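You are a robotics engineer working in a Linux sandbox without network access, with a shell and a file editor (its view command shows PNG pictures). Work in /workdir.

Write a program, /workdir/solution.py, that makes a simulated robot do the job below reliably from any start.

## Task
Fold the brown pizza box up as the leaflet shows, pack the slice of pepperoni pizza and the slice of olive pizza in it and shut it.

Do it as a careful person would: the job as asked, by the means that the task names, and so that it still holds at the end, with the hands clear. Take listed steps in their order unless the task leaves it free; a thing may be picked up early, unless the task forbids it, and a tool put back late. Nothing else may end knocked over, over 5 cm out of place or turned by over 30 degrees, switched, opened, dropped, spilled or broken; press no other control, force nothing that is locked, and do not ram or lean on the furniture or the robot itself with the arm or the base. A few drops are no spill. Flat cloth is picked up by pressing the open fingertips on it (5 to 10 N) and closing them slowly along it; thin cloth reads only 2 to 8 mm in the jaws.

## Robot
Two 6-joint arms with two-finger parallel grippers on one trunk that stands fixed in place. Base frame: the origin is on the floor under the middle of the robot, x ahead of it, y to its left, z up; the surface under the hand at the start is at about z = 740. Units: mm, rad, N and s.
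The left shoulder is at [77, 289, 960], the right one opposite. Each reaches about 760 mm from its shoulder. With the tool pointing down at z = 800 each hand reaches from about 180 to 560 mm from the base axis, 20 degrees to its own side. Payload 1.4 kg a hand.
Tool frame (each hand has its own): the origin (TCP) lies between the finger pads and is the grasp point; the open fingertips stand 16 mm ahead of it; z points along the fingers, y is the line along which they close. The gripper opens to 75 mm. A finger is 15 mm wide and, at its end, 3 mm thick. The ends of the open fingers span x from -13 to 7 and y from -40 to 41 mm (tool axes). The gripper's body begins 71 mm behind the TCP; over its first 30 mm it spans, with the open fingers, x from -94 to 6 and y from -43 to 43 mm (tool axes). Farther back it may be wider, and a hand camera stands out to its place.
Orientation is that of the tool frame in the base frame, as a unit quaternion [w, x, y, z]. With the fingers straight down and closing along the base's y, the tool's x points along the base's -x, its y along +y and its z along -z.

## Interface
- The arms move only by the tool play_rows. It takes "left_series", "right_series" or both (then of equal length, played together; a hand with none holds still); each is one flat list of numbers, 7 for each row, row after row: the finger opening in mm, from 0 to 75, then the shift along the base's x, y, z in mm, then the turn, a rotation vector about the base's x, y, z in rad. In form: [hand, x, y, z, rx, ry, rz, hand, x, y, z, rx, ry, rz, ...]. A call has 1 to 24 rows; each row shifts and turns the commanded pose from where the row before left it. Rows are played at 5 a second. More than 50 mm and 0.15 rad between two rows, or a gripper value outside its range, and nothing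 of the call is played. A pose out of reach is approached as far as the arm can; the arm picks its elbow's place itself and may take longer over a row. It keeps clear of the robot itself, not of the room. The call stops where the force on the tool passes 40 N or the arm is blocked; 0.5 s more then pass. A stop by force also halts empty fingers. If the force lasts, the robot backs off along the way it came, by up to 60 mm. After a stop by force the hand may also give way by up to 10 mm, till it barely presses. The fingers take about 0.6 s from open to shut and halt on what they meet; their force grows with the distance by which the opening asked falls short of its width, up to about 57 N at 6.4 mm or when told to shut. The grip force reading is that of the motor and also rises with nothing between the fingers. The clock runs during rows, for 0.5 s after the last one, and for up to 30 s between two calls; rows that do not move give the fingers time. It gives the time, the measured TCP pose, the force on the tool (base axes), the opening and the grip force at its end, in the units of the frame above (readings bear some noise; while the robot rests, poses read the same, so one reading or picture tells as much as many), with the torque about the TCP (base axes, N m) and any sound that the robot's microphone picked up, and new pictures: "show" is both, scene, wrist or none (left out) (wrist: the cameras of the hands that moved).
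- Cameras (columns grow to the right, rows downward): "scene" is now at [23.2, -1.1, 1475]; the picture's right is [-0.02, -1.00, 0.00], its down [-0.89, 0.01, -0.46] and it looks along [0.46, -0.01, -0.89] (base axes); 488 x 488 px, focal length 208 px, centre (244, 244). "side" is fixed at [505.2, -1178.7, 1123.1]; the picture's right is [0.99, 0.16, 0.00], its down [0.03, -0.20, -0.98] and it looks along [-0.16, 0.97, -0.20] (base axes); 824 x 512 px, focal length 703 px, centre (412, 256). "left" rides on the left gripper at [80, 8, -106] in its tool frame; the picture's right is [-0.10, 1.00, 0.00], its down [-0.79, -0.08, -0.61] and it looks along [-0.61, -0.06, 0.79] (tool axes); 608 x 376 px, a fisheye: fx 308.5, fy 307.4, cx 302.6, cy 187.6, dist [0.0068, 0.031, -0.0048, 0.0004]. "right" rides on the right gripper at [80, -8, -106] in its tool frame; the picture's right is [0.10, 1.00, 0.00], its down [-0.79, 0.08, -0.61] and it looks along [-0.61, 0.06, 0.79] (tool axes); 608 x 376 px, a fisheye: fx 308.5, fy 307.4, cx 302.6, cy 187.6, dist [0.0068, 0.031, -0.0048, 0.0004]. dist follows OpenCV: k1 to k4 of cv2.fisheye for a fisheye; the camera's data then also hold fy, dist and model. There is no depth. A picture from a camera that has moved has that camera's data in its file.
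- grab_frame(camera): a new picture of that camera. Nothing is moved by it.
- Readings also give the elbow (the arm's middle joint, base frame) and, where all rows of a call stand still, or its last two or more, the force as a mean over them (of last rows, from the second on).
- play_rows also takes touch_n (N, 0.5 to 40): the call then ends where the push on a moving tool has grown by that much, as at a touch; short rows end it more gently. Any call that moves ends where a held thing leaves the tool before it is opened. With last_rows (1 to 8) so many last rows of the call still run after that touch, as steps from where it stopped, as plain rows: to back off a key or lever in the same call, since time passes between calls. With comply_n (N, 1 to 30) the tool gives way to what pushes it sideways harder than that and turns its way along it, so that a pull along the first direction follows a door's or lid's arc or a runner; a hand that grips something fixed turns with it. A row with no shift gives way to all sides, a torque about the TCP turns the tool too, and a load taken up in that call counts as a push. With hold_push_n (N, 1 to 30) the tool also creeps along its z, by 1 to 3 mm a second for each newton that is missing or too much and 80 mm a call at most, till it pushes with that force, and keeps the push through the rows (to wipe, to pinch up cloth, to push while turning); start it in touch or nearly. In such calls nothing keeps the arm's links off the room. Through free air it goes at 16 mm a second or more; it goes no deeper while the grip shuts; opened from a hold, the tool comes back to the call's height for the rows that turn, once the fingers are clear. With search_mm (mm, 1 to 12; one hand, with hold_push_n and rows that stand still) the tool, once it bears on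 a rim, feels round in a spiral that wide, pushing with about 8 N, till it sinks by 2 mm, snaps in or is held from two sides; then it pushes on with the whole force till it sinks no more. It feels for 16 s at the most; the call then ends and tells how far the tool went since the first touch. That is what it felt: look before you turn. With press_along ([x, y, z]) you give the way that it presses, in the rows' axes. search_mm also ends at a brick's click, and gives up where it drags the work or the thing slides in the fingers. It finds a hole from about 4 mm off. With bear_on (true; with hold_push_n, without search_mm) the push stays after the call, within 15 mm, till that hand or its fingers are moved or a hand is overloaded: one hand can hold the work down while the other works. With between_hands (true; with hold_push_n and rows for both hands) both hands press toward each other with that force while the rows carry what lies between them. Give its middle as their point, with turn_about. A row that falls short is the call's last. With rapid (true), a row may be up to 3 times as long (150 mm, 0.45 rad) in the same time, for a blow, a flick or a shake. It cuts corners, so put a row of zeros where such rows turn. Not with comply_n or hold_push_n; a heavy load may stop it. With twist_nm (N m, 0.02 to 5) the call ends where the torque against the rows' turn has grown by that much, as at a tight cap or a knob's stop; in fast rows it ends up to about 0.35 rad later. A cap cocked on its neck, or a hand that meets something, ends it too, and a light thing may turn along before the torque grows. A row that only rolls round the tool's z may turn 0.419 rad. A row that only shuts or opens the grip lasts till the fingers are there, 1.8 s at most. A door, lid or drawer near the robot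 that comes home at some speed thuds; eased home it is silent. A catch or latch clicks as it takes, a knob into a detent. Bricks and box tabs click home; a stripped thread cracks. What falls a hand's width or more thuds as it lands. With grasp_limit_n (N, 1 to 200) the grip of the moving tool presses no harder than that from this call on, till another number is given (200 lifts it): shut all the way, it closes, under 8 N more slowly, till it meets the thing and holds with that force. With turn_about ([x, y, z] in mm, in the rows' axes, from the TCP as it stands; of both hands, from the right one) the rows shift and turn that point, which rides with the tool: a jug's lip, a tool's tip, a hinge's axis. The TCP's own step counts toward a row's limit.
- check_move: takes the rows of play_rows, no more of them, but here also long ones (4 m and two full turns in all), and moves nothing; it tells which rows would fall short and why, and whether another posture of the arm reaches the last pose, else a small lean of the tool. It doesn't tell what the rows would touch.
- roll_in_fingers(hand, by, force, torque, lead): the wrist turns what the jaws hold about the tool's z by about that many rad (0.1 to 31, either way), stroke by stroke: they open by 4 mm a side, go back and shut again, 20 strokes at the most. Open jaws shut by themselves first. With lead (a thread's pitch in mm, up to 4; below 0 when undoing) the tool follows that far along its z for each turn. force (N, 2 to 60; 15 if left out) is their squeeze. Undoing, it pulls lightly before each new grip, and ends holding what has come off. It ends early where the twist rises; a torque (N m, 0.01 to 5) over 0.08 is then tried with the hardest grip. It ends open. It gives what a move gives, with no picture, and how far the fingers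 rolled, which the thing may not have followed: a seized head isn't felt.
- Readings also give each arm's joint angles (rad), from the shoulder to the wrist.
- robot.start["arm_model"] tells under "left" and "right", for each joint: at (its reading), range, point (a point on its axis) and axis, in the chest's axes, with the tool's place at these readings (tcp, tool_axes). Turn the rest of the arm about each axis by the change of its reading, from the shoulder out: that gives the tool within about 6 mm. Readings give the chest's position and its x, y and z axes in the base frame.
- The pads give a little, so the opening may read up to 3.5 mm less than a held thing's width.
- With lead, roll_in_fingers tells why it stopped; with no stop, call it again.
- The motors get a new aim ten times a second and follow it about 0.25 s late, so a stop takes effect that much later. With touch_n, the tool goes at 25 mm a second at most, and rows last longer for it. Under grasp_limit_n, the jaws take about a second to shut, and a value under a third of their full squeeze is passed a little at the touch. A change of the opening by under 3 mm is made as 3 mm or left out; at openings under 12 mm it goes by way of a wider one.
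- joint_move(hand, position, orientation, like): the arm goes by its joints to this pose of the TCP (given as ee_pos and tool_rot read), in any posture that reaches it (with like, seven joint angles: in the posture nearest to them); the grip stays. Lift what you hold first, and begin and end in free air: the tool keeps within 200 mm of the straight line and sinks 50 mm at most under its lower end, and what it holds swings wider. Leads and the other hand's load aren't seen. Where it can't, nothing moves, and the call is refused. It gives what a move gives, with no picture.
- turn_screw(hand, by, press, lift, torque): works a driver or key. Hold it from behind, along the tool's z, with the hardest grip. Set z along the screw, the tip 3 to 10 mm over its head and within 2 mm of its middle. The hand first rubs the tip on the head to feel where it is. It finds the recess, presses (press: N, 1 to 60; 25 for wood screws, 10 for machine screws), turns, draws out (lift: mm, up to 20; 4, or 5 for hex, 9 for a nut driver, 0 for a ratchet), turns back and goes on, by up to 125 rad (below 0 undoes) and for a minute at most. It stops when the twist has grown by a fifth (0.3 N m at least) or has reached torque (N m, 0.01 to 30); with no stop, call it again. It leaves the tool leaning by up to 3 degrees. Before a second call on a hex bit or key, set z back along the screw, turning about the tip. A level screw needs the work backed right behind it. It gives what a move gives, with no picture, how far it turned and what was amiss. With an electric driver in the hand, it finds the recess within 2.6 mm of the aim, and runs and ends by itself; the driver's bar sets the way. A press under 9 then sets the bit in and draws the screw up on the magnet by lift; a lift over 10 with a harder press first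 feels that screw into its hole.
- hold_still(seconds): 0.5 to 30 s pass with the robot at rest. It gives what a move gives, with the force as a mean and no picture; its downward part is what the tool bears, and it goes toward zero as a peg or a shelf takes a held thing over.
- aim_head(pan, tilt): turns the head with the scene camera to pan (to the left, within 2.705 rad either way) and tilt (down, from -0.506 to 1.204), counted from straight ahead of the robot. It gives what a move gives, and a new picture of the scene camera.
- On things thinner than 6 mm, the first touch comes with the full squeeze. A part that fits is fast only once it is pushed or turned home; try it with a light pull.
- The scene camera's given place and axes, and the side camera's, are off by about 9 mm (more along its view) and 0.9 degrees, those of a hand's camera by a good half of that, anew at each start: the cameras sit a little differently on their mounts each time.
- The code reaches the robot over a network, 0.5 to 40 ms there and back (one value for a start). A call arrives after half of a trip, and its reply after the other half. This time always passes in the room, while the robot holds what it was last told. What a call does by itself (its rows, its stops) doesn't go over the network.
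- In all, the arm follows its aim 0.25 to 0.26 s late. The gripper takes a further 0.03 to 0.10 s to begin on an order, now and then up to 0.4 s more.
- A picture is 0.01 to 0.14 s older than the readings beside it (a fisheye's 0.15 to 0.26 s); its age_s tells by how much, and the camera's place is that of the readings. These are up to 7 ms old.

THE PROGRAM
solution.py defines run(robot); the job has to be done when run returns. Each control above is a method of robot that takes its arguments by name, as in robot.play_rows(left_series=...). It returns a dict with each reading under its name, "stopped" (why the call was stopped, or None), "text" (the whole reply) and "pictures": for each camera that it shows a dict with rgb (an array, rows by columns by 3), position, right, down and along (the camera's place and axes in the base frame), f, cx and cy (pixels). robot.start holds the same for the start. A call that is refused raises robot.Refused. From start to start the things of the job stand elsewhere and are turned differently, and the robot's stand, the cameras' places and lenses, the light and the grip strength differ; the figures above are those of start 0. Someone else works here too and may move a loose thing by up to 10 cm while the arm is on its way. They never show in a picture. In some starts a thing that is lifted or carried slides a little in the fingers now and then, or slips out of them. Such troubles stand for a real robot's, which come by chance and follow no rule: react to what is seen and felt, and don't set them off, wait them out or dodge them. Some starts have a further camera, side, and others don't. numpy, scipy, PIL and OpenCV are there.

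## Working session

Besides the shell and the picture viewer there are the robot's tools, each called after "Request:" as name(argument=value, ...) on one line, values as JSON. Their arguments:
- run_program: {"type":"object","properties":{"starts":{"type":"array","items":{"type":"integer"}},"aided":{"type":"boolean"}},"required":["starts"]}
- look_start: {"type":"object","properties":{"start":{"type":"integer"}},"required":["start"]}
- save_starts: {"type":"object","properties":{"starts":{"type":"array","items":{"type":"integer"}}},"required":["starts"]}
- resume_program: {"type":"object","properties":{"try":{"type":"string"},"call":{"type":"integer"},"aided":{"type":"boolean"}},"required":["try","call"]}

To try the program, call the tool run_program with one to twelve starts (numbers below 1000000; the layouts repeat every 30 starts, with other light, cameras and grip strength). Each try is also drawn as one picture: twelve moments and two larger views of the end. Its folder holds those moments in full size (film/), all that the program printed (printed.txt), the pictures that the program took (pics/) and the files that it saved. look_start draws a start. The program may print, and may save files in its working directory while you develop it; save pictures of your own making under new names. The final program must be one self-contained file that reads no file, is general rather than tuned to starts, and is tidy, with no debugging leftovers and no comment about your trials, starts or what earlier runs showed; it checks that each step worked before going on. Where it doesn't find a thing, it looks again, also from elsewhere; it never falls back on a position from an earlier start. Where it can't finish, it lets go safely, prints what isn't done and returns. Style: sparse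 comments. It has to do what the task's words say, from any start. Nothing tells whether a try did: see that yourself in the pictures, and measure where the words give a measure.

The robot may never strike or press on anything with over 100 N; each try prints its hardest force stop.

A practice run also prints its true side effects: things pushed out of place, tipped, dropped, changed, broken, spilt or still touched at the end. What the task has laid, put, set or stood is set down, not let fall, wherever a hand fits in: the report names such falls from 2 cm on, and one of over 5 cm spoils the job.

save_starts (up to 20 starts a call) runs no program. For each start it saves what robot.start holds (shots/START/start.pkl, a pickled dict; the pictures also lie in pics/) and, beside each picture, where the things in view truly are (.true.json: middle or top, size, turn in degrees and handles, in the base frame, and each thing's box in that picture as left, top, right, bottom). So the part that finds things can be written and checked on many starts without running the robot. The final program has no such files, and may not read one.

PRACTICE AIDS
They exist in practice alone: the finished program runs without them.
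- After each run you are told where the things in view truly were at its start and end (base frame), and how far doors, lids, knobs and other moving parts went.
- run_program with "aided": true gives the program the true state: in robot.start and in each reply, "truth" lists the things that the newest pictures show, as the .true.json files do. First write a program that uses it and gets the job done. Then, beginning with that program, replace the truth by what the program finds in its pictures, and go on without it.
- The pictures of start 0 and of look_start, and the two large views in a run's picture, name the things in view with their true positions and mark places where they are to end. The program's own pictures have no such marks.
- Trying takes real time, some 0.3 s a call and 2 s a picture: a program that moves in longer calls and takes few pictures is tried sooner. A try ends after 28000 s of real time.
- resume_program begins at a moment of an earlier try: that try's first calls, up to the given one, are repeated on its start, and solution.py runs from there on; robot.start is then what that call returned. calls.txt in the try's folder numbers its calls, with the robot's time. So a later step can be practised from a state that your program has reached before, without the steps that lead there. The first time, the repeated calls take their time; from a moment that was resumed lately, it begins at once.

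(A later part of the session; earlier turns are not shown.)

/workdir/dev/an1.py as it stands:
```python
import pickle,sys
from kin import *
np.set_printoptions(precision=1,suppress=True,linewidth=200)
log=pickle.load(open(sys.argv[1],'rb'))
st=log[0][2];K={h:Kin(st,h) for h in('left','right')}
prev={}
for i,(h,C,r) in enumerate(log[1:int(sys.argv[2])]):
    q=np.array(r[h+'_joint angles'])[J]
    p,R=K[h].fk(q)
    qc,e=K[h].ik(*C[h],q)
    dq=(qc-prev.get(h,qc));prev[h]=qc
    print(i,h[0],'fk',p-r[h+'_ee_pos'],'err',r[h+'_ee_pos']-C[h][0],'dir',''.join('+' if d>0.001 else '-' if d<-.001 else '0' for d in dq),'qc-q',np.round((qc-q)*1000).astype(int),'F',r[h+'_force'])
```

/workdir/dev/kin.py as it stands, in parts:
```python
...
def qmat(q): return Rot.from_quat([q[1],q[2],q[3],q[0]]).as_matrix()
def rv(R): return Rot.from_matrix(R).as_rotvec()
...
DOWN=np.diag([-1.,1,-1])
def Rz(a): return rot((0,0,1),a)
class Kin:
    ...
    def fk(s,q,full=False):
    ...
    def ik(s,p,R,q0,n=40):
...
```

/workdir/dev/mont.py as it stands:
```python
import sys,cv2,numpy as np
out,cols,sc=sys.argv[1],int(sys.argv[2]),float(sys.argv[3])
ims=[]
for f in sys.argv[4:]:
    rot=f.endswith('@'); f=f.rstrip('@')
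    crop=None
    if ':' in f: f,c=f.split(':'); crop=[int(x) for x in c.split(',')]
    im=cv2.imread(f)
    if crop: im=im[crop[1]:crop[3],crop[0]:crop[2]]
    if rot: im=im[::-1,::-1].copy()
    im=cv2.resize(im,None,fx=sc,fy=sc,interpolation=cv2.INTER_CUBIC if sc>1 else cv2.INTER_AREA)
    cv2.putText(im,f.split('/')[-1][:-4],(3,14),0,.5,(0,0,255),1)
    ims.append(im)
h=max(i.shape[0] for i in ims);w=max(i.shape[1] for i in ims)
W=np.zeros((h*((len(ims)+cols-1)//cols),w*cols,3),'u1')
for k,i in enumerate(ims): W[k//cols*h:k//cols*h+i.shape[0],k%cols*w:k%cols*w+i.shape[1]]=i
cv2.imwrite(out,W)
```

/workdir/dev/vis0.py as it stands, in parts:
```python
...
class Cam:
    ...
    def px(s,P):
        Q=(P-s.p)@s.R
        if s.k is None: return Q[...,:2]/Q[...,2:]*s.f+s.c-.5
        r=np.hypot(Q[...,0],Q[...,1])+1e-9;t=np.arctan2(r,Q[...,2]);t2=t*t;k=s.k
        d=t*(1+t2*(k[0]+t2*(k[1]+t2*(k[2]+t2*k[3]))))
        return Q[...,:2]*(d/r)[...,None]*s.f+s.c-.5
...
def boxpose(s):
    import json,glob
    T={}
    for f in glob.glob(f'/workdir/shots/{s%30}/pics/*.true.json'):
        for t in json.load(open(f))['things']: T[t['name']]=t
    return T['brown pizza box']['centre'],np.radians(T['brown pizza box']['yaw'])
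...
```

View /workdir/dev/m.png

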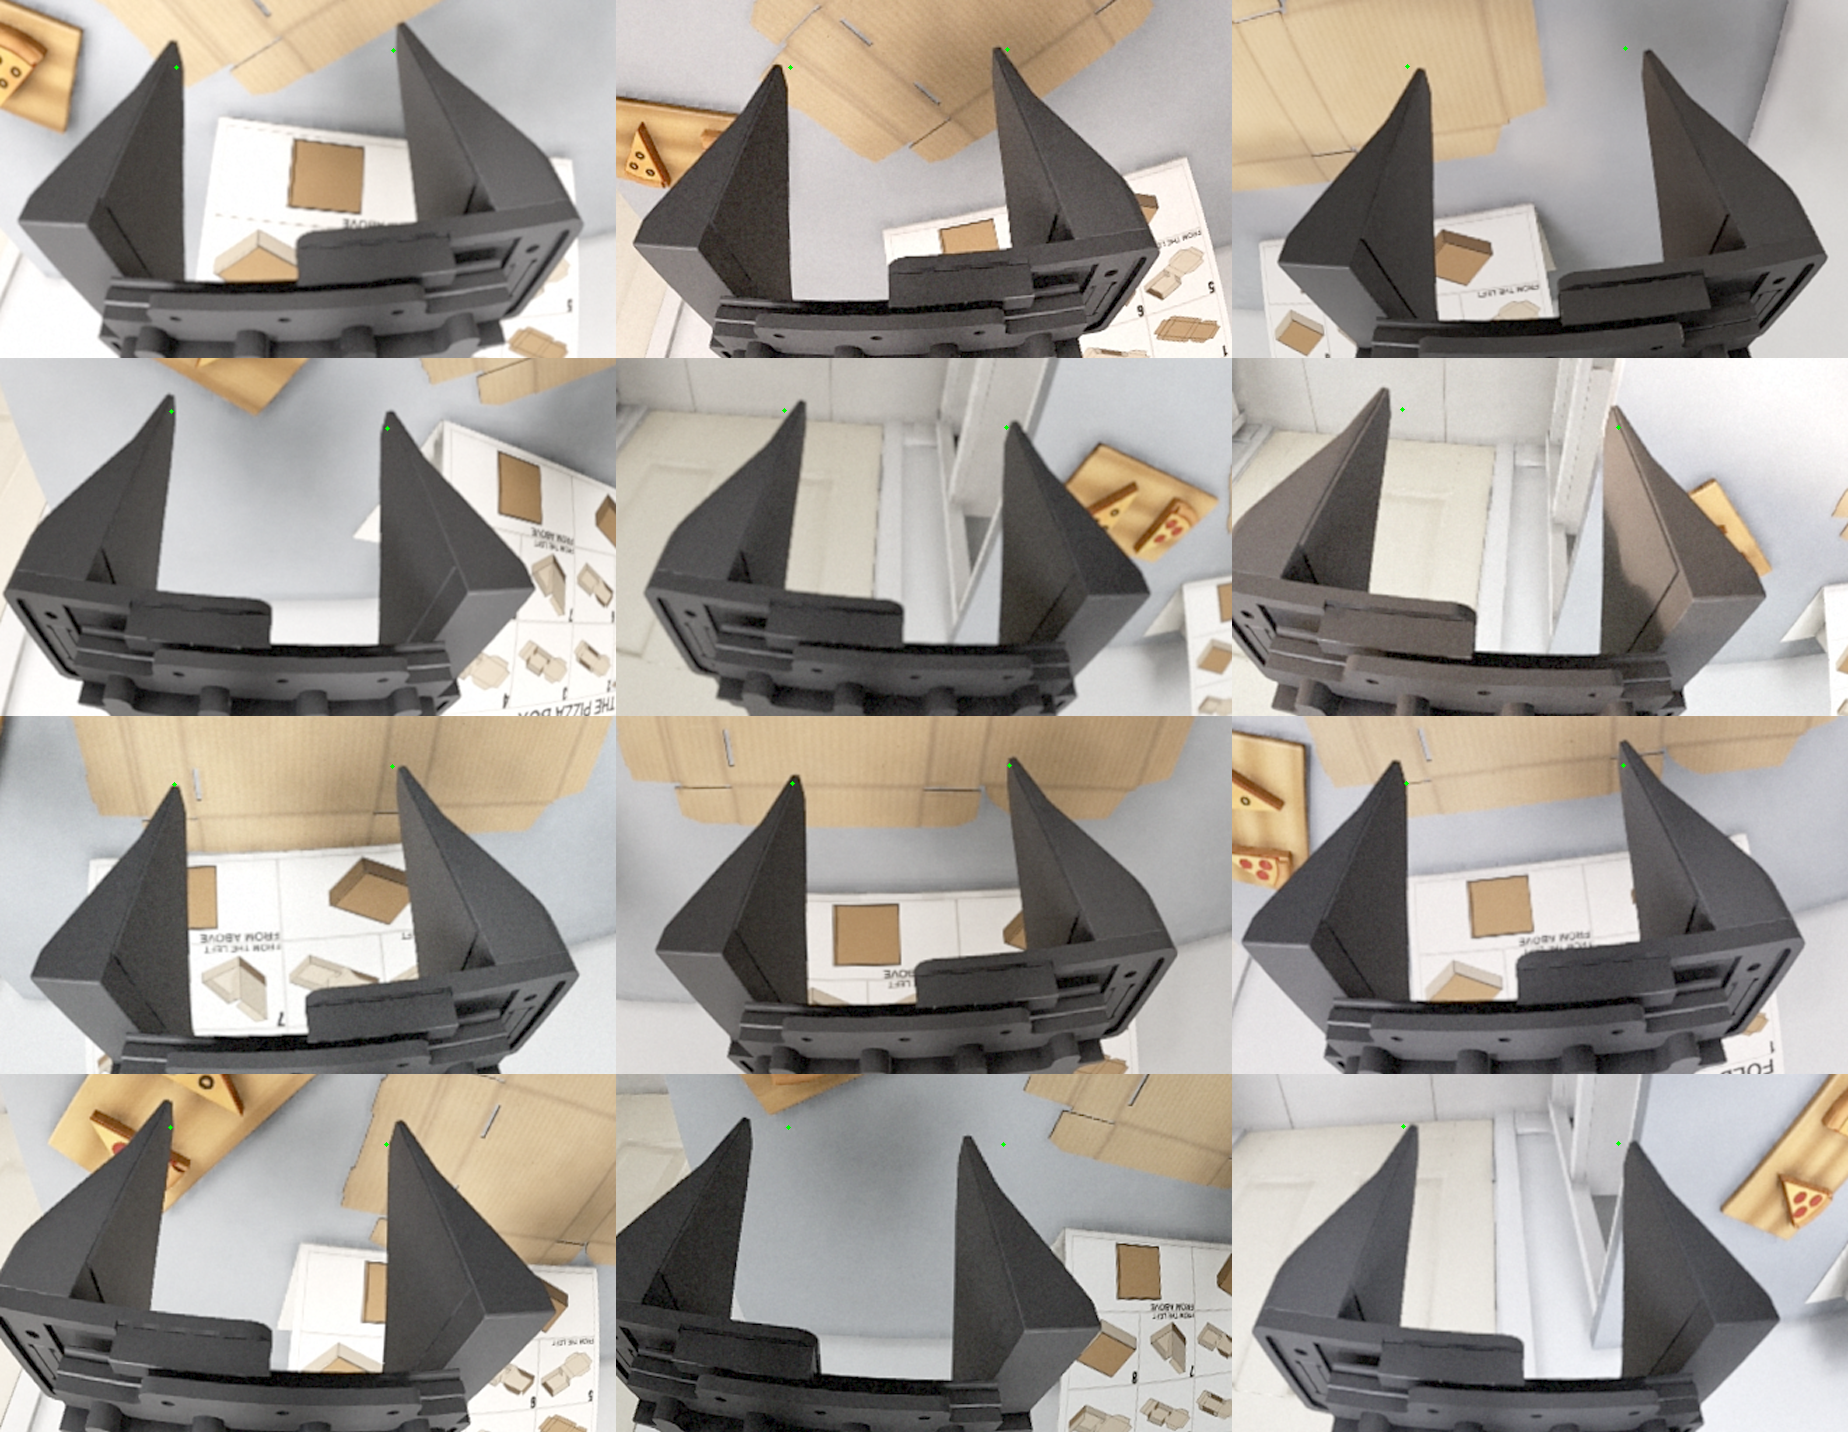

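```bash
cd /workdir
cat > dev/an4.py <<'E'
from vis0 import *
for h in('left','right'):
    P=[]
    for s in range(30):
        r=pickle.load(open(f'shots/{s}/start.pkl','rb'));K=Kin(r,h)
        P.append(K.fk(np.array([.3,1,1,.7,1.5,0]))[0])
    P=np.array(P);print(h,P.mean(0),P.std(0),np.abs(P-P.mean(0)).max(0))
    p,R,Jm,Q=K.fk(np.array([0,0,np.pi/2,np.pi/2,np.pi/2,0]),True);print(p,R,Q,Jm[3:].T)
E
python3 dev/an4.py
cat > solution.py <<'E'
import numpy as np, os, time, sys, pickle
sys.path.insert(0,'/workdir/dev')
from kin import *
def run(robot):
    r=robot.start
    H=('left','right')
    C={h:(np.array(r[h+'_ee_pos']),qmat(r[h+'_tool_rot'])) for h in H}
    log=[]
    def go(h,p,R,w=75,show=None,n=None):
        p0,R0=C[h]; d=p-p0; v=rv(R@R0.T)
        n=n or int(max(1,np.ceil(np.linalg.norm(d)/30),np.ceil(np.linalg.norm(v)/.13)))
        r=robot.play_rows(**{h+'_series':[float(x) for x in [w,*(d/n),*(v/n)]]*n+[w,0,0,0,0,0,0]*3}); C[h]=(p,R)
        log.append((r,robot.grab_frame(camera='side')))
        print(r['right_ee_pos'],r['stopped'])
    s=r['pictures']['side']; print(s['along'])
    a=np.arctan2(s['along'][1],s['along'][0])-np.pi/2
    c=s['position']+s['along']*400; c[2]=1000
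    go('right',c,Rz(a)@DOWN,0)
    go('right',c,Rz(a+np.pi/2)@DOWN,0)
    go('right',c,Rz(a+np.pi/2)@DOWN,75)
    c=s['position']+s['along']*170; c[2]=1090
    go('right',c,Rz(a+np.pi/2)@DOWN,10)
    go('right',c,Rz(a)@DOWN,10)
    go('right',c,Rz(a-1.2)@DOWN,10)
    pickle.dump(log,open('log.pkl','wb'))
E
```

```text
left [584.5 125.4 819.6] [0.1 0.1 0.1] [0.3 0.2 0.2]
[ 280.9  300.  1043.7] [[-1. -0. -0.]
 [-0.  1.  0.]
 [ 0.  0. -1.]] [[  59.9  300.   919.1]
 [  79.9  300.   960. ]
 [  79.9  300.  1224. ]
 [ 324.9  299.9 1284. ]
 [ 364.4  300.  1210. ]
 [ 324.9  300.  1174.7]] [[ 0.  0. -1.]
 [-0.  1.  0.]
 [-0.  1.  0.]
 [-0.  1.  0.]
 [ 1.  0. -0.]
 [ 0. -0.  1.]]
right [ 584.5 -125.4  819.6] [0.1 0.1 0.1] [0.3 0.2 0.2]
[ 280.9 -300.  1043.7] [[-1.  0.  0.]
 [ 0.  1. -0.]
 [-0. -0. -1.]] [[  59.9 -300.   919.1]
 [  79.9 -299.9  960. ]
 [  79.9 -300.  1224. ]
 [ 324.9 -300.  1284. ]
 [ 364.4 -300.1 1210. ]
 [ 324.9 -300.  1174.7]] [[ 0.  0.  1.]
 [ 0.  1.  0.]
 [ 0.  1.  0.]
 [ 0.  1.  0.]
 [-1.  0. -0.]
 [ 0.  0. -1.]]
```

Request:
run_program(starts=[14])

```text
start 14: the program ran to its end; ended at 16 s after 12 calls; force stops 0; side effects: none; picture: runs/005_start14/film.png
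truly, at the start (base frame, mm): brown pizza box middle [345.0, 243.0, 741.0], turned -6.0 degrees; slice of pepperoni pizza middle [351.0, -73.0, 761.0], turned 98.0 degrees; brown pizza box inside top [345.0, 245.0, 743.0], turned -6.0 degrees; slice of olive pizza middle [384.0, -175.0, 761.0], turned -80.0 degrees; wooden serving board middle [367.0, -124.0, 746.0], turned -162.0 degrees; brown pizza box left side middle [235.0, 254.0, 741.0], turned to 0.0 degrees (shut 90.0, open 0.0); brown pizza box inner wall middle [328.0, 74.0, 741.0], turned to 0.0 degrees (shut 90.0, open 0.0); brown pizza box wall top middle [331.0, 101.0, 741.0], turned to -0.0 degrees (shut 90.0, open 0.0); brown pizza box back wall middle [357.0, 358.0, 741.0], turned to -0.0 degrees (shut 90.0, open 0.0); brown pizza box left back ear middle [247.0, 369.0, 741.0], turned to 0.0 degrees (shut 90.0, open 0.0); brown pizza box front wall middle [334.0, 128.0, 741.0], turned to -0.0 degrees (shut 90.0, open 0.0); brown pizza box left front ear middle [223.0, 137.0, 741.0], turned to -0.0 degrees (shut 90.0, open 0.0); brown pizza box right side middle [455.0, 232.0, 741.0], turned to 0.0 degrees (shut 90.0, open 0.0); brown pizza box right back ear middle [467.0, 346.0, 741.0], turned to 0.0 degrees (shut 90.0, open 0.0); brown pizza box right front ear middle [443.0, 115.0, 741.0], turned to -0.0 degrees (shut 90.0, open 0.0); brown pizza box lid middle [368.0, 468.0, 741.0], turned to 0.0 degrees (shut 90.0, open 0.0)
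truly, at the end (base frame, mm): brown pizza box middle [345.0, 243.0, 741.0], turned -6.0 degrees; slice of pepperoni pizza middle [351.0, -73.0, 761.0], turned 98.0 degrees; brown pizza box inside top [345.0, 245.0, 743.0], turned -6.0 degrees; slice of olive pizza middle [384.0, -175.0, 761.0], turned -80.0 degrees; brown pizza box left side middle [235.0, 254.0, 741.0], turned to 0.0 degrees (shut 90.0, open 0.0); brown pizza box back wall middle [357.0, 358.0, 741.0], turned to -0.0 degrees (shut 90.0, open 0.0); brown pizza box left back ear middle [247.0, 369.0, 741.0], turned to 0.0 degrees (shut 90.0, open 0.0); brown pizza box front wall middle [334.0, 128.0, 741.0], turned to -0.0 degrees (shut 90.0, open 0.0); brown pizza box left front ear middle [223.0, 137.0, 741.0], turned to -0.0 degrees (shut 90.0, open 0.0); brown pizza box right side middle [455.0, 232.0, 741.0], turned to 0.0 degrees (shut 90.0, open 0.0); brown pizza box wall top middle [331.0, 101.0, 741.0], turned to -0.0 degrees (shut 90.0, open 0.0); brown pizza box inner wall middle [328.0, 74.0, 741.0], turned to 0.0 degrees (shut 90.0, open 0.0); brown pizza box right back ear middle [467.0, 346.0, 741.0], turned to 0.0 degrees (shut 90.0, open 0.0); brown pizza box right front ear middle [443.0, 115.0, 741.0], turned to -0.0 degrees (shut 90.0, open 0.0); brown pizza box lid middle [368.0, 468.0, 741.0], turned to 0.0 degrees (shut 90.0, open 0.0); brown pizza box left lid wing middle [268.0, 482.0, 741.0], turned to 0.0 degrees (shut 90.0, open 0.0)
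truly, parts that move: brown pizza box left side turns from 90 (shut) to 0 (open) degrees: 0 at the start, 0 to 0 on the way, 0 at the end; brown pizza box inner wall turns from 90 (shut) to 0 (open) degrees: 0 at the start, 0 to 0 on the way, 0 at the end; brown pizza box wall top turns from 90 (shut) to 0 (open) degrees: -0 at the start, -0 to -0 on the way, -0 at the end; brown pizza box back wall turns from 90 (shut) to 0 (open) degrees: -0 at the start, -0 to -0 on the way, -0 at the end; brown pizza box left back ear turns from 90 (shut) to 0 (open) degrees: 0 at the start, 0 to 0 on the way, 0 at the end; brown pizza box front wall turns from 90 (shut) to 0 (open) degrees: -0 at the start, -0 to -0 on the way, -0 at the end; brown pizza box left front ear turns from 90 (shut) to 0 (open) degrees: -0 at the start, -0 to -0 on the way, -0 at the end; brown pizza box right side turns from 90 (shut) to 0 (open) degrees: 0 at the start, 0 to 0 on the way, 0 at the end
[ 0.3481  0.8792 -0.3254]
[244.0, -284.7, 998.3] None
[246.7, -285.4, 1000.1] None
[246.2, -284.6, 999.9] None
[225.3, -329.0, 1015.3] None
[218.2, -328.8, 1017.0] None
[227.0, -332.0, 1019.6] None
```

```bash
cd /workdir && cat runs/005*/printed.txt; python3 dev/mont.py dev/m.png 3 1.2 $(ls runs/005*/pics/*side.png | tail -6 | sed 's/$/:190,0,690,440/')
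```

```text
[ 0.3481  0.8792 -0.3254]
[244.0, -284.7, 998.3] None
[246.7, -285.4, 1000.1] None
[246.2, -284.6, 999.9] None
[225.3, -329.0, 1015.3] None
[218.2, -328.8, 1017.0] None
[227.0, -332.0, 1019.6] None
```

View /workdir/dev/m.png

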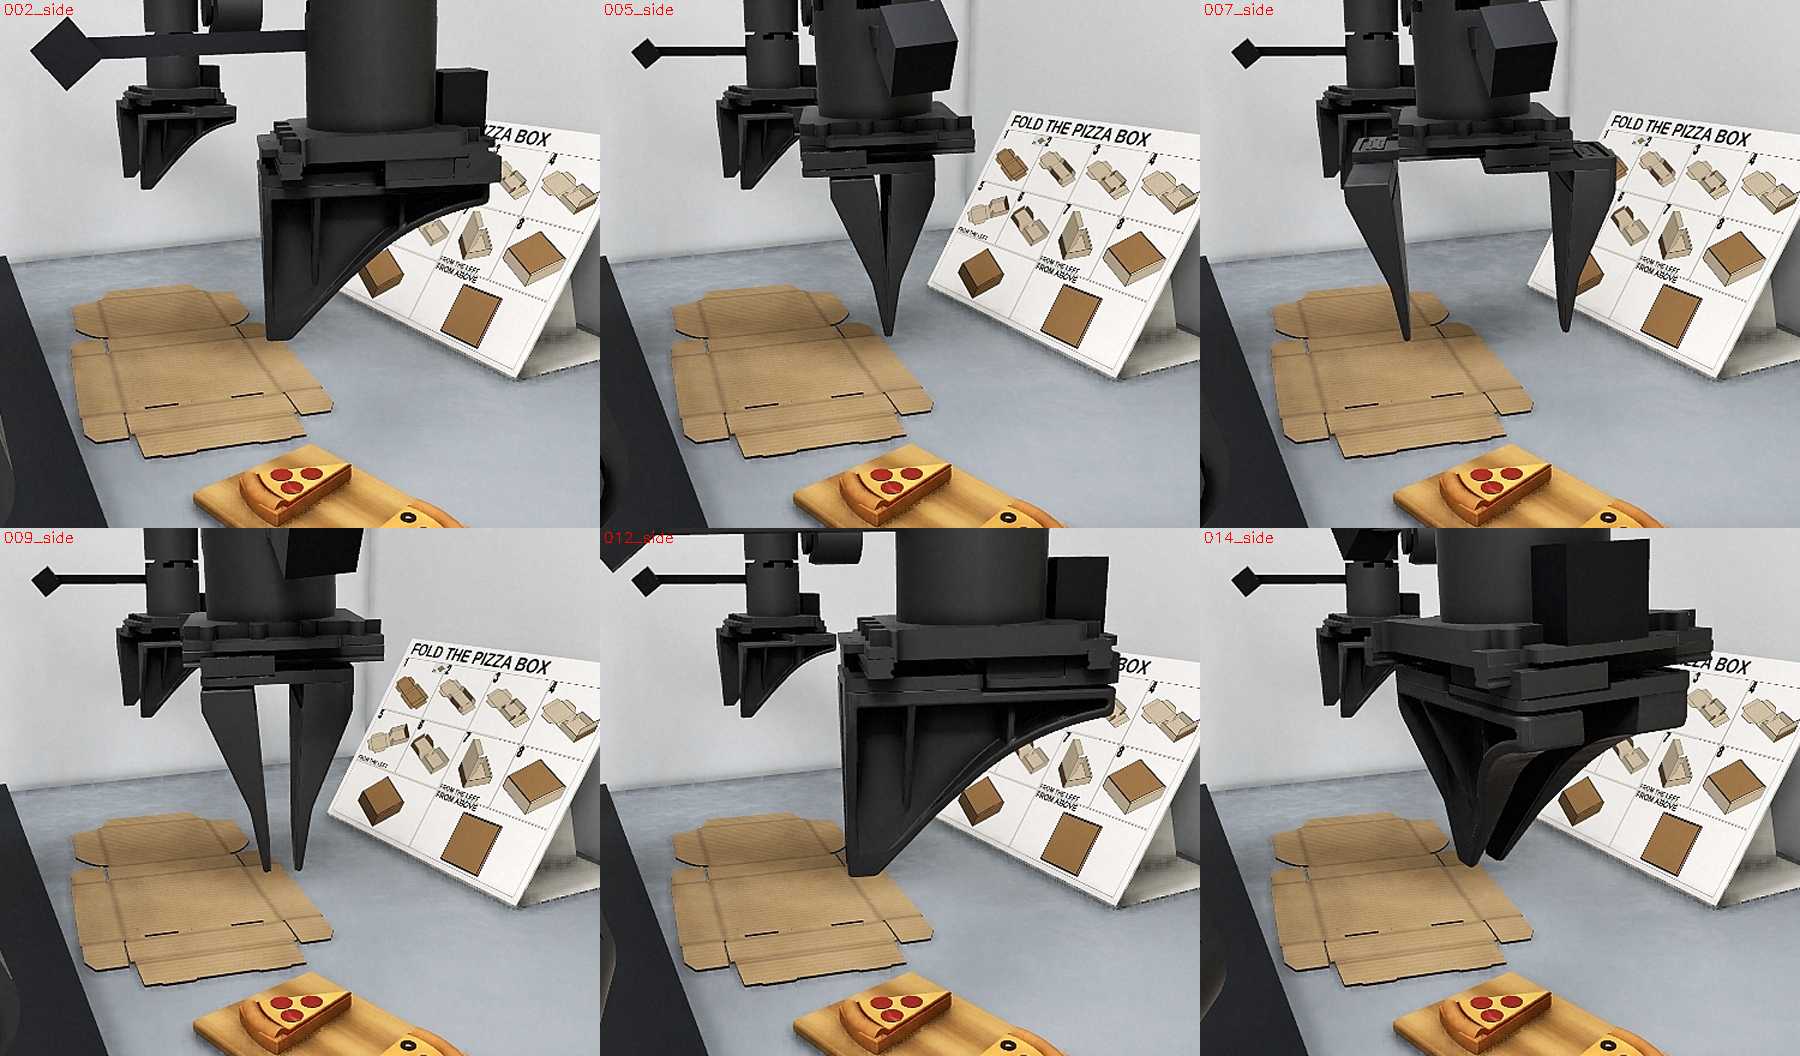

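```bash
cd /workdir
cat > dev/an5.py <<'E'
from vis0 import *
M=np.array([0,1.47,.98,.47,.40,.75])
def grav(K,q):
    p,R,Jm,P=K.fk(q,True);A=Jm[3:].T
    C=[P[0],(P[1]+P[2])/2,(P[2]+P[3])/2,(P[3]+P[4])/2,P[5],p+R@[-35,0,-85]]
    return np.array([sum(M[j]*np.cross(C[j]-P[i],[0,0,-9.81e-3])@A[i] for j in range(i,6)) for i in range(6)])
for s in(25,26):
    log=pickle.load(open(f'runs/004_start{s}/log.pkl','rb'))
    for h in('left','right'):
        K=Kin(log[0][2],h);D=[];qp=np.array(log[0][2][h+'_joint angles'])[J];mv=np.zeros(6);T=[]
        for hh,C,r in log[1:]:
            if hh!=h: continue
            q=np.array(r[h+'_joint angles'])[J];qc,_=K.ik(*C[h],q)
            big=np.abs(q-qp).max()>.1
            mv=np.where(np.abs(q-qp)>.004,np.sign(q-qp),mv*(h in r['pictures']))
            Jm=K.fk(q,True)[2]
            if not big: D.append((mv,(qc-q)*1000,grav(K,q),Jm.T@np.r_[np.array(r[h+'_force'])/1000,r[h+'_wrist_torque']]))
            qp=q
        D=np.array(D);o=''
        for j in range(6):
            d=D[D[:,0,j]!=0][:,:,j]
            A=np.c_[d[:,0],d[:,0]*0+1] if j not in(1,2) else np.c_[d[:,0],d[:,0]*np.abs(d[:,2]),d[:,0]*0+1,d[:,2]]
            x=np.linalg.lstsq(A,d[:,1],rcond=None)[0]
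            o+=f' j{j+1} {x} sd{(A@x-d[:,1]).std():.1f} k{np.polyfit(D[:,1,j]/1000,D[:,3,j],1)[0]:.0f}'
        print(s,h,o)
        if s==25 and h=='left':
            for j in(1,2):
                d=D[D[:,0,j]!=0][:,:,j];print(sorted([(round(float(a[2]),1),int(a[1])) for a in d]))
E
python3 dev/an5.py
```

```text
25 left  j1 [ 4.9 -0.5] sd2.6 k-16 j2 [ 2.5  2.1  8.9 -1.7] sd9.0 k3 j3 [29.3 -2.8 22.4 -3.8] sd5.9 k-26 j4 [13.5 -2.3] sd5.1 k19 j5 [9.5 2.3] sd3.9 k-1 j6 [8.5 2.5] sd2.8 k-2
[(4.6, -13), (6.0, -14), (6.0, -14), (7.0, 11), (8.2, -21), (8.3, -27), (8.3, -26), (8.3, -23), (8.3, 14), (8.4, -25), (8.4, -25), (8.4, -24), (8.4, 16), (8.4, 18), (8.5, -25), (8.5, -25), (8.5, -24), (8.5, 18), (8.6, -29), (8.6, -25), (8.6, -5), (8.6, 17), (8.6, 17), (8.7, -29), (8.7, -24), (8.7, 12), (8.7, 20), (8.7, 21), (8.8, -32), (8.8, -24), (8.8, 18), (8.9, -29), (8.9, 17), (9.0, -29), (9.0, 17), (9.0, 19), (9.1, -28), (9.1, 18), (9.2, 13), (9.2, 18), (9.3, 4), (9.3, 15), (9.4, 17), (9.8, -35), (10.8, 23), (10.9, 32)]
[(3.9, 28), (4.0, 3), (4.4, 24), (4.7, -25), (4.9, -14), (4.9, 18), (4.9, 22), (4.9, 22), (4.9, 23), (4.9, 23), (4.9, 23), (4.9, 23), (4.9, 25), (4.9, 27), (4.9, 27), (5.0, -18), (5.0, -16), (5.0, -14), (5.0, -14), (5.0, -13), (5.0, -13), (5.0, -11), (5.0, -10), (5.0, -10), (5.0, -9), (5.0, -8), (5.0, -7), (5.0, -6), (5.0, -3), (5.0, -3), (5.0, -3), (5.0, 17), (5.0, 18), (5.0, 19), (5.0, 19), (5.0, 22), (5.0, 26), (5.1, 13), (5.1, 13), (5.1, 15), (5.1, 18), (5.1, 18), (5.1, 19), (5.2, -18), (5.2, -16), (5.2, -14), (5.2, -12), (5.2, -12), (5.2, -10), (5.2, -2), (5.2, 2), (5.2, 12), (5.2, 13), (5.2, 16), (5.2, 18), (5.3, -15), (5.3, -13), (5.3, -12), (5.3, -12), (5.3, -12), (5.3, -9), (5.3, -7), (5.3, -7), (5.3, -2), (5.3, 12), (5.3, 15), (5.3, 17), (5.3, 19), (5.3,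 19), (5.4, -10), (5.5, -31), (5.5, 13), (5.7, 4), (5.7, 6)]
25 right  j1 [ 3.  -4.1] sd5.4 k-5 j2 [ 355.4  -29.4 -175.4   25.9] sd101.9 k1 j3 [  236.3   -50.5 -1763.7   275.1] sd196.6 k0 j4 [ -2.8 141.8] sd88.4 k-1 j5 [ 9.8 -0.6] sd2.8 k-0 j6 [ 7.  -8.7] sd6.6 k-0
26 left  j1 [ 5.3 -0.8] sd2.0 k-10 j2 [ 7.3  1.6  1.8 -0.4] sd5.0 k4 j3 [ 8.5  1.2  3.2 -0.7] sd4.0 k-28 j4 [14.8 -0.4] sd3.4 k10 j5 [10.7  0.5] sd3.7 k0 j6 [9.8 0.4] sd2.5 k-1
26 right  j1 [4.9 1. ] sd2.3 k-5 j2 [-37.5   5.2 -13.    0.4] sd10.9 k9 j3 [ 16.4  -0.6 -23.    5. ] sd7.1 k-36 j4 [11.3 -5.3] sd6.3 k34 j5 [11.5 -0.9] sd6.1 k-3 j6 [11.  -0.1] sd2.3 k-2
```

```bash
cd /workdir && python3 dev/an1.py runs/004_start25/log.pkl 204 | sed -n '102,114p;147,160p;194,203p' | cut -d']' -f2- ; python3 - <<'E'
import pickle
log=pickle.load(open('/workdir/runs/004_start25/log.pkl','rb'))
ks=set()
for i,(h,C,r) in enumerate(log):
    for k in r:
        if k not in ks: ks.add(k); print(i,k,str(r[k])[:300]) if i>1 else 0
E
```

```text
 err [ 4.  -1.9  2.4] dir -+-+-- qc-q [ -5  13  -1  17   5 -41] F [-1.3, -1.4, -1.5]
 err [-7.8 -6.6  0.4] dir ++--++ qc-q [  3  30 -42  -2   7  -4] F [-1.3, -0.8, 0.4]
 err [-7.3 -6.7  0.4] dir 000000 qc-q [  1  30 -42   0   2  -4] F [-1.4, -2.2, -0.3]
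 err [ 1.  -0.9  5. ] dir ++-+++ qc-q [  5  25 -22  25  11  31] F [-1.7, -1.5, 0.2]
 err [-0.9 -2.5  4.7] dir 000000 qc-q [  5  23 -22   9   9   7] F [-2.6, -2.7, -0.3]
 err [2.  1.1 3.7] dir -+-+-- qc-q [ -5  24 -20  26 -24 -36] F [-3.3, -1.8, -0.8]
 err [-1.5 -0.4  4.5] dir 000000 qc-q [ -5  24 -19  10 -12 -12] F [-3.5, -1.6, -1.2]
 err [-2.8 -2.2  6.5] dir ++--+- qc-q [  9  10  17 -31  23 -32] F [0.1, 0.3, -0.3]
 err [ 2.  -0.5  7.2] dir 000000 qc-q [  9  10  17 -13  13 -13] F [0.8, 0.3, 0.5]
 err [ 1.8 10.5  6.9] dir ++-+++ qc-q [ 0 20  4 25 34 23] F [-2.3, -1.1, 0.1]
 err [-0.3  3.9 10.4] dir 000000 qc-q [-2 18 11 -8 13  5] F [-1.6, -1.4, -0.6]
 err [-2.7  5.6  8. ] dir -+-+0- qc-q [-7 11 17 -7 11 -5] F [-1.1, -1.8, 0.0]
 err [-2.1  5.   6.6] dir -+-+0- qc-q [ -5  37 -41  26  11  -9] F [-0.3, -1.2, 0.4]
 err [-17.9 -13.2  -4.3] dir 0-+-00 qc-q [ -12  164 -338  158    9  -17] F [1.4, 2.3, 0.6]
 err [-17.7 -12.5  -1.9] dir 0-+-00 qc-q [ -14  161 -320  151    9  -17] F [0.4, 0.9, -0.2]
 err [-16.8 -20.9 -12.2] dir --+--+ qc-q [   3   68 -162   52  -25   31] F [2.0, 0.9, 0.2]
 err [-15.7 -16.5 -11.7] dir 000000 qc-q [   3   68 -162   70  -13   14] F [1.7, 1.3, 0.8]
 err [-18.3 -17.6  -7.4] dir +-+-+- qc-q [  -6   53 -117   33   16  -40] F [1.0, 0.8, -0.7]
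 err [-15.7 -16.2  -8.2] dir 000000 qc-q [  -6   53 -122   48    9  -23] F [0.9, 1.6, -0.9]
 err [-16.6 -16.8 -10.5] dir --+--+ qc-q [  -5   41 -103   22   -9   28] F [1.6, 1.8, -0.4]
 err [-16.  -15.2 -10.4] dir 000000 qc-q [  -5   45 -108   38   -9    9] F [2.2, 1.5, -0.2]
 err [-12.3 -16.7   6.5] dir ++-+-- qc-q [  -2  113 -176   91   -9  -30] F [-1.7, -2.2, 1.0]
 err [-12.  -16.5   6.8] dir 000000 qc-q [  -2  107 -164   77   -9  -19] F [-1.6, -1.3, 0.0]
 err [-10.8 -14.3   5. ] dir -+-+-+ qc-q [  -4  193 -339  177  -19   23] F [-2.5, -1.7, -0.5]
 err [-14. -15.   6.] dir 000000 qc-q [  -4  191 -339  168  -12    3] F [-3.0, -1.3, 0.1]
 err [-14.9 -13.7   6.4] dir -+-+0- qc-q [  -6  216 -384  194  -12   -5] F [-2.1, -1.8, 0.5]
 err [-14.4 -13.    6.4] dir -+-+0- qc-q [  -6  256 -467  238  -10  -10] F [-2.7, -3.3, -0.4]
 err [-16.  -15.2  -3.9] dir 0-+-00 qc-q [  -6  151 -304  145  -10  -12] F [1.2, 1.7, 0.2]
 err [-14.5 -16.2  -9.4] dir +-+-++ qc-q [   2   81 -194  102   14   26] F [1.7, 2.2, 0.3]
 err [-14.2 -16.1  -9.5] dir 000000 qc-q [   2   81 -194  102    7    1] F [1.5, 0.9, -0.6]
 err [-15.2 -21.5 -11.7] dir +-+-+- qc-q [   2   85 -178   59  -12  -32] F [1.9, 1.2, 0.6]
 err [-14.5 -21.4 -11.5] dir 000000 qc-q [   2   85 -178   59   -8  -10] F [1.2, 2.1, -0.3]
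 err [-17.  -14.3  -6.9] dir +-+0+- qc-q [  -2   84 -157   65   21  -38] F [1.2, 1.6, 0.4]
 err [-15.2 -15.3  -5.6] dir 000000 qc-q [  -2   84 -157   65   11  -19] F [1.2, 0.9, 0.5]
 err [-15.3 -11.3   2.6] dir -+-+++ qc-q [ -10  136 -236  122   10   22] F [-0.8, -2.9, -0.8]
 err [-17.1 -12.4   3.2] dir 000000 qc-q [ -10  136 -231  109   10    1] F [-2.2, -2.4, -0.5]
 err [-12.7 -17.6  -8.9] dir --++-+ qc-q [ 54  37 -74  26 -21  47] F [-1.4, -0.1, 0.5]
2 left joints allow a turn about the tool's z of [2.793, -1.571]
3 left_mean force [1.0, -0.37, 0.81]
3 right_mean force [0.27, 0.4, -0.31]
116 right hand out of reach, approached as far as the arm can row 1 (row 1: joint 4 at its end (1 is at the shoulder); short by 7.0 mm and 0.0 rad)
```

```bash
cd /workdir
cat > dev/an6.py <<'E'
from vis0 import *
from scipy.optimize import least_squares
def tips(cam,a,B,w):
    v=gaussian_filter(cam.rgb.max(2).astype('f4'),.6);out=[]
    for sg in(-1,1):
        u=cam.px(a+B@[6,sg*(w/2+1.2),16]);x0,y0=int(u[0])-45,int(u[1])-45
        P=cv2.resize(v[y0:y0+110,x0:x0+90],None,fx=4,fy=4,interpolation=cv2.INTER_CUBIC)
        th=(np.percentile(P[-40:],10)+np.median(P[:120]))/2
        n,L,S,_=cv2.connectedComponentsWithStats((P<th).astype('u1'))
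        k=np.bincount(L[-1],minlength=2)[1:].argmax()+1
        ys,xs=np.nonzero(L==k);top=ys.min()
        out.append([x0+(xs[(ys>top+4)&(ys<top+12)].mean()+.5)/4-.5,y0+top/4-.5])
    return np.array(out)
def mount(r,h):
    cam=Cam(r['pictures'][h]);B=qmat(r[h+'_tool_rot']);a=np.array(r[h+'_ee_pos']);w=r[h+'_width']
    t=tips(cam,a,B,w)
    f=lambda x:(cam.px(a+(np.array([[6,-w/2-1.2,16],[6,w/2+1.2,16]])-x)@B.T)-t).ravel()
    x=least_squares(f,np.zeros(3));return x.x,np.abs(x.fun).max()
if __name__=='__main__':
  for h in('left','right'):
    X=[]
    for s in range(30):
        x,e=mount(pickle.load(open(f'shots/{s}/start.pkl','rb')),h)
        if e<2.5: X.append(x)
    print(h,len(X),np.mean(X,0),np.std(X,0),np.abs(X).max(0))
  for s in(25,26):
    log=pickle.load(open(f'runs/004_start{s}/log.pkl','rb'))
    for hh in('left','right'):
      print(s,hh,[(round(r[h+'_width']),mount(r,h)[0].round(1).tolist()) for h,C,r in log[1:] if h==hh and h in r['pictures'] and r[h+'_width']>30][:6])
E
python3 dev/an6.py
```

```text
left 28 [ 0.1 -1.1  1.4] [4.2 2.7 5.2] [12.6  6.3 12.1]
right 28 [-0.5  0.3 -0.3] [5.  3.7 5.1] [ 8.8 14.7 12.5]
25 left [(40, [4.6, -1.4, -3.8]), (75, [5.2, -1.1, -4.9]), (40, [5.2, -1.3, -4.2]), (75, [5.6, -1.1, -5.8]), (40, [5.1, -1.3, -4.7]), (75, [5.7, -1.2, -5.6])]
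25 right [(40, [3.2, 14.8, 0.0]), (74, [3.5, 14.9, -0.8]), (40, [2.5, 14.4, 0.6]), (75, [-4.3, 17.8, 10.4]), (40, [3.3, 14.3, -0.3]), (75, [3.9, 14.7, -1.2])]
26 left [(40, [-4.1, 1.4, -0.3]), (74, [-3.1, 1.9, -2.8]), (40, [-3.6, 0.9, -0.2]), (75, [-3.1, 1.4, -1.8]), (40, [-4.1, 1.1, -0.5]), (75, [-21.5, 6.0, 14.1])]
26 right [(40, [4.1, -4.0, 0.1]), (75, [5.1, -3.9, -1.4]), (40, [4.3, -3.8, -0.3]), (75, [4.9, -3.8, -1.3]), (40, [4.1, -3.9, 0.1]), (75, [-14.4, -9.4, 23.7])]
```

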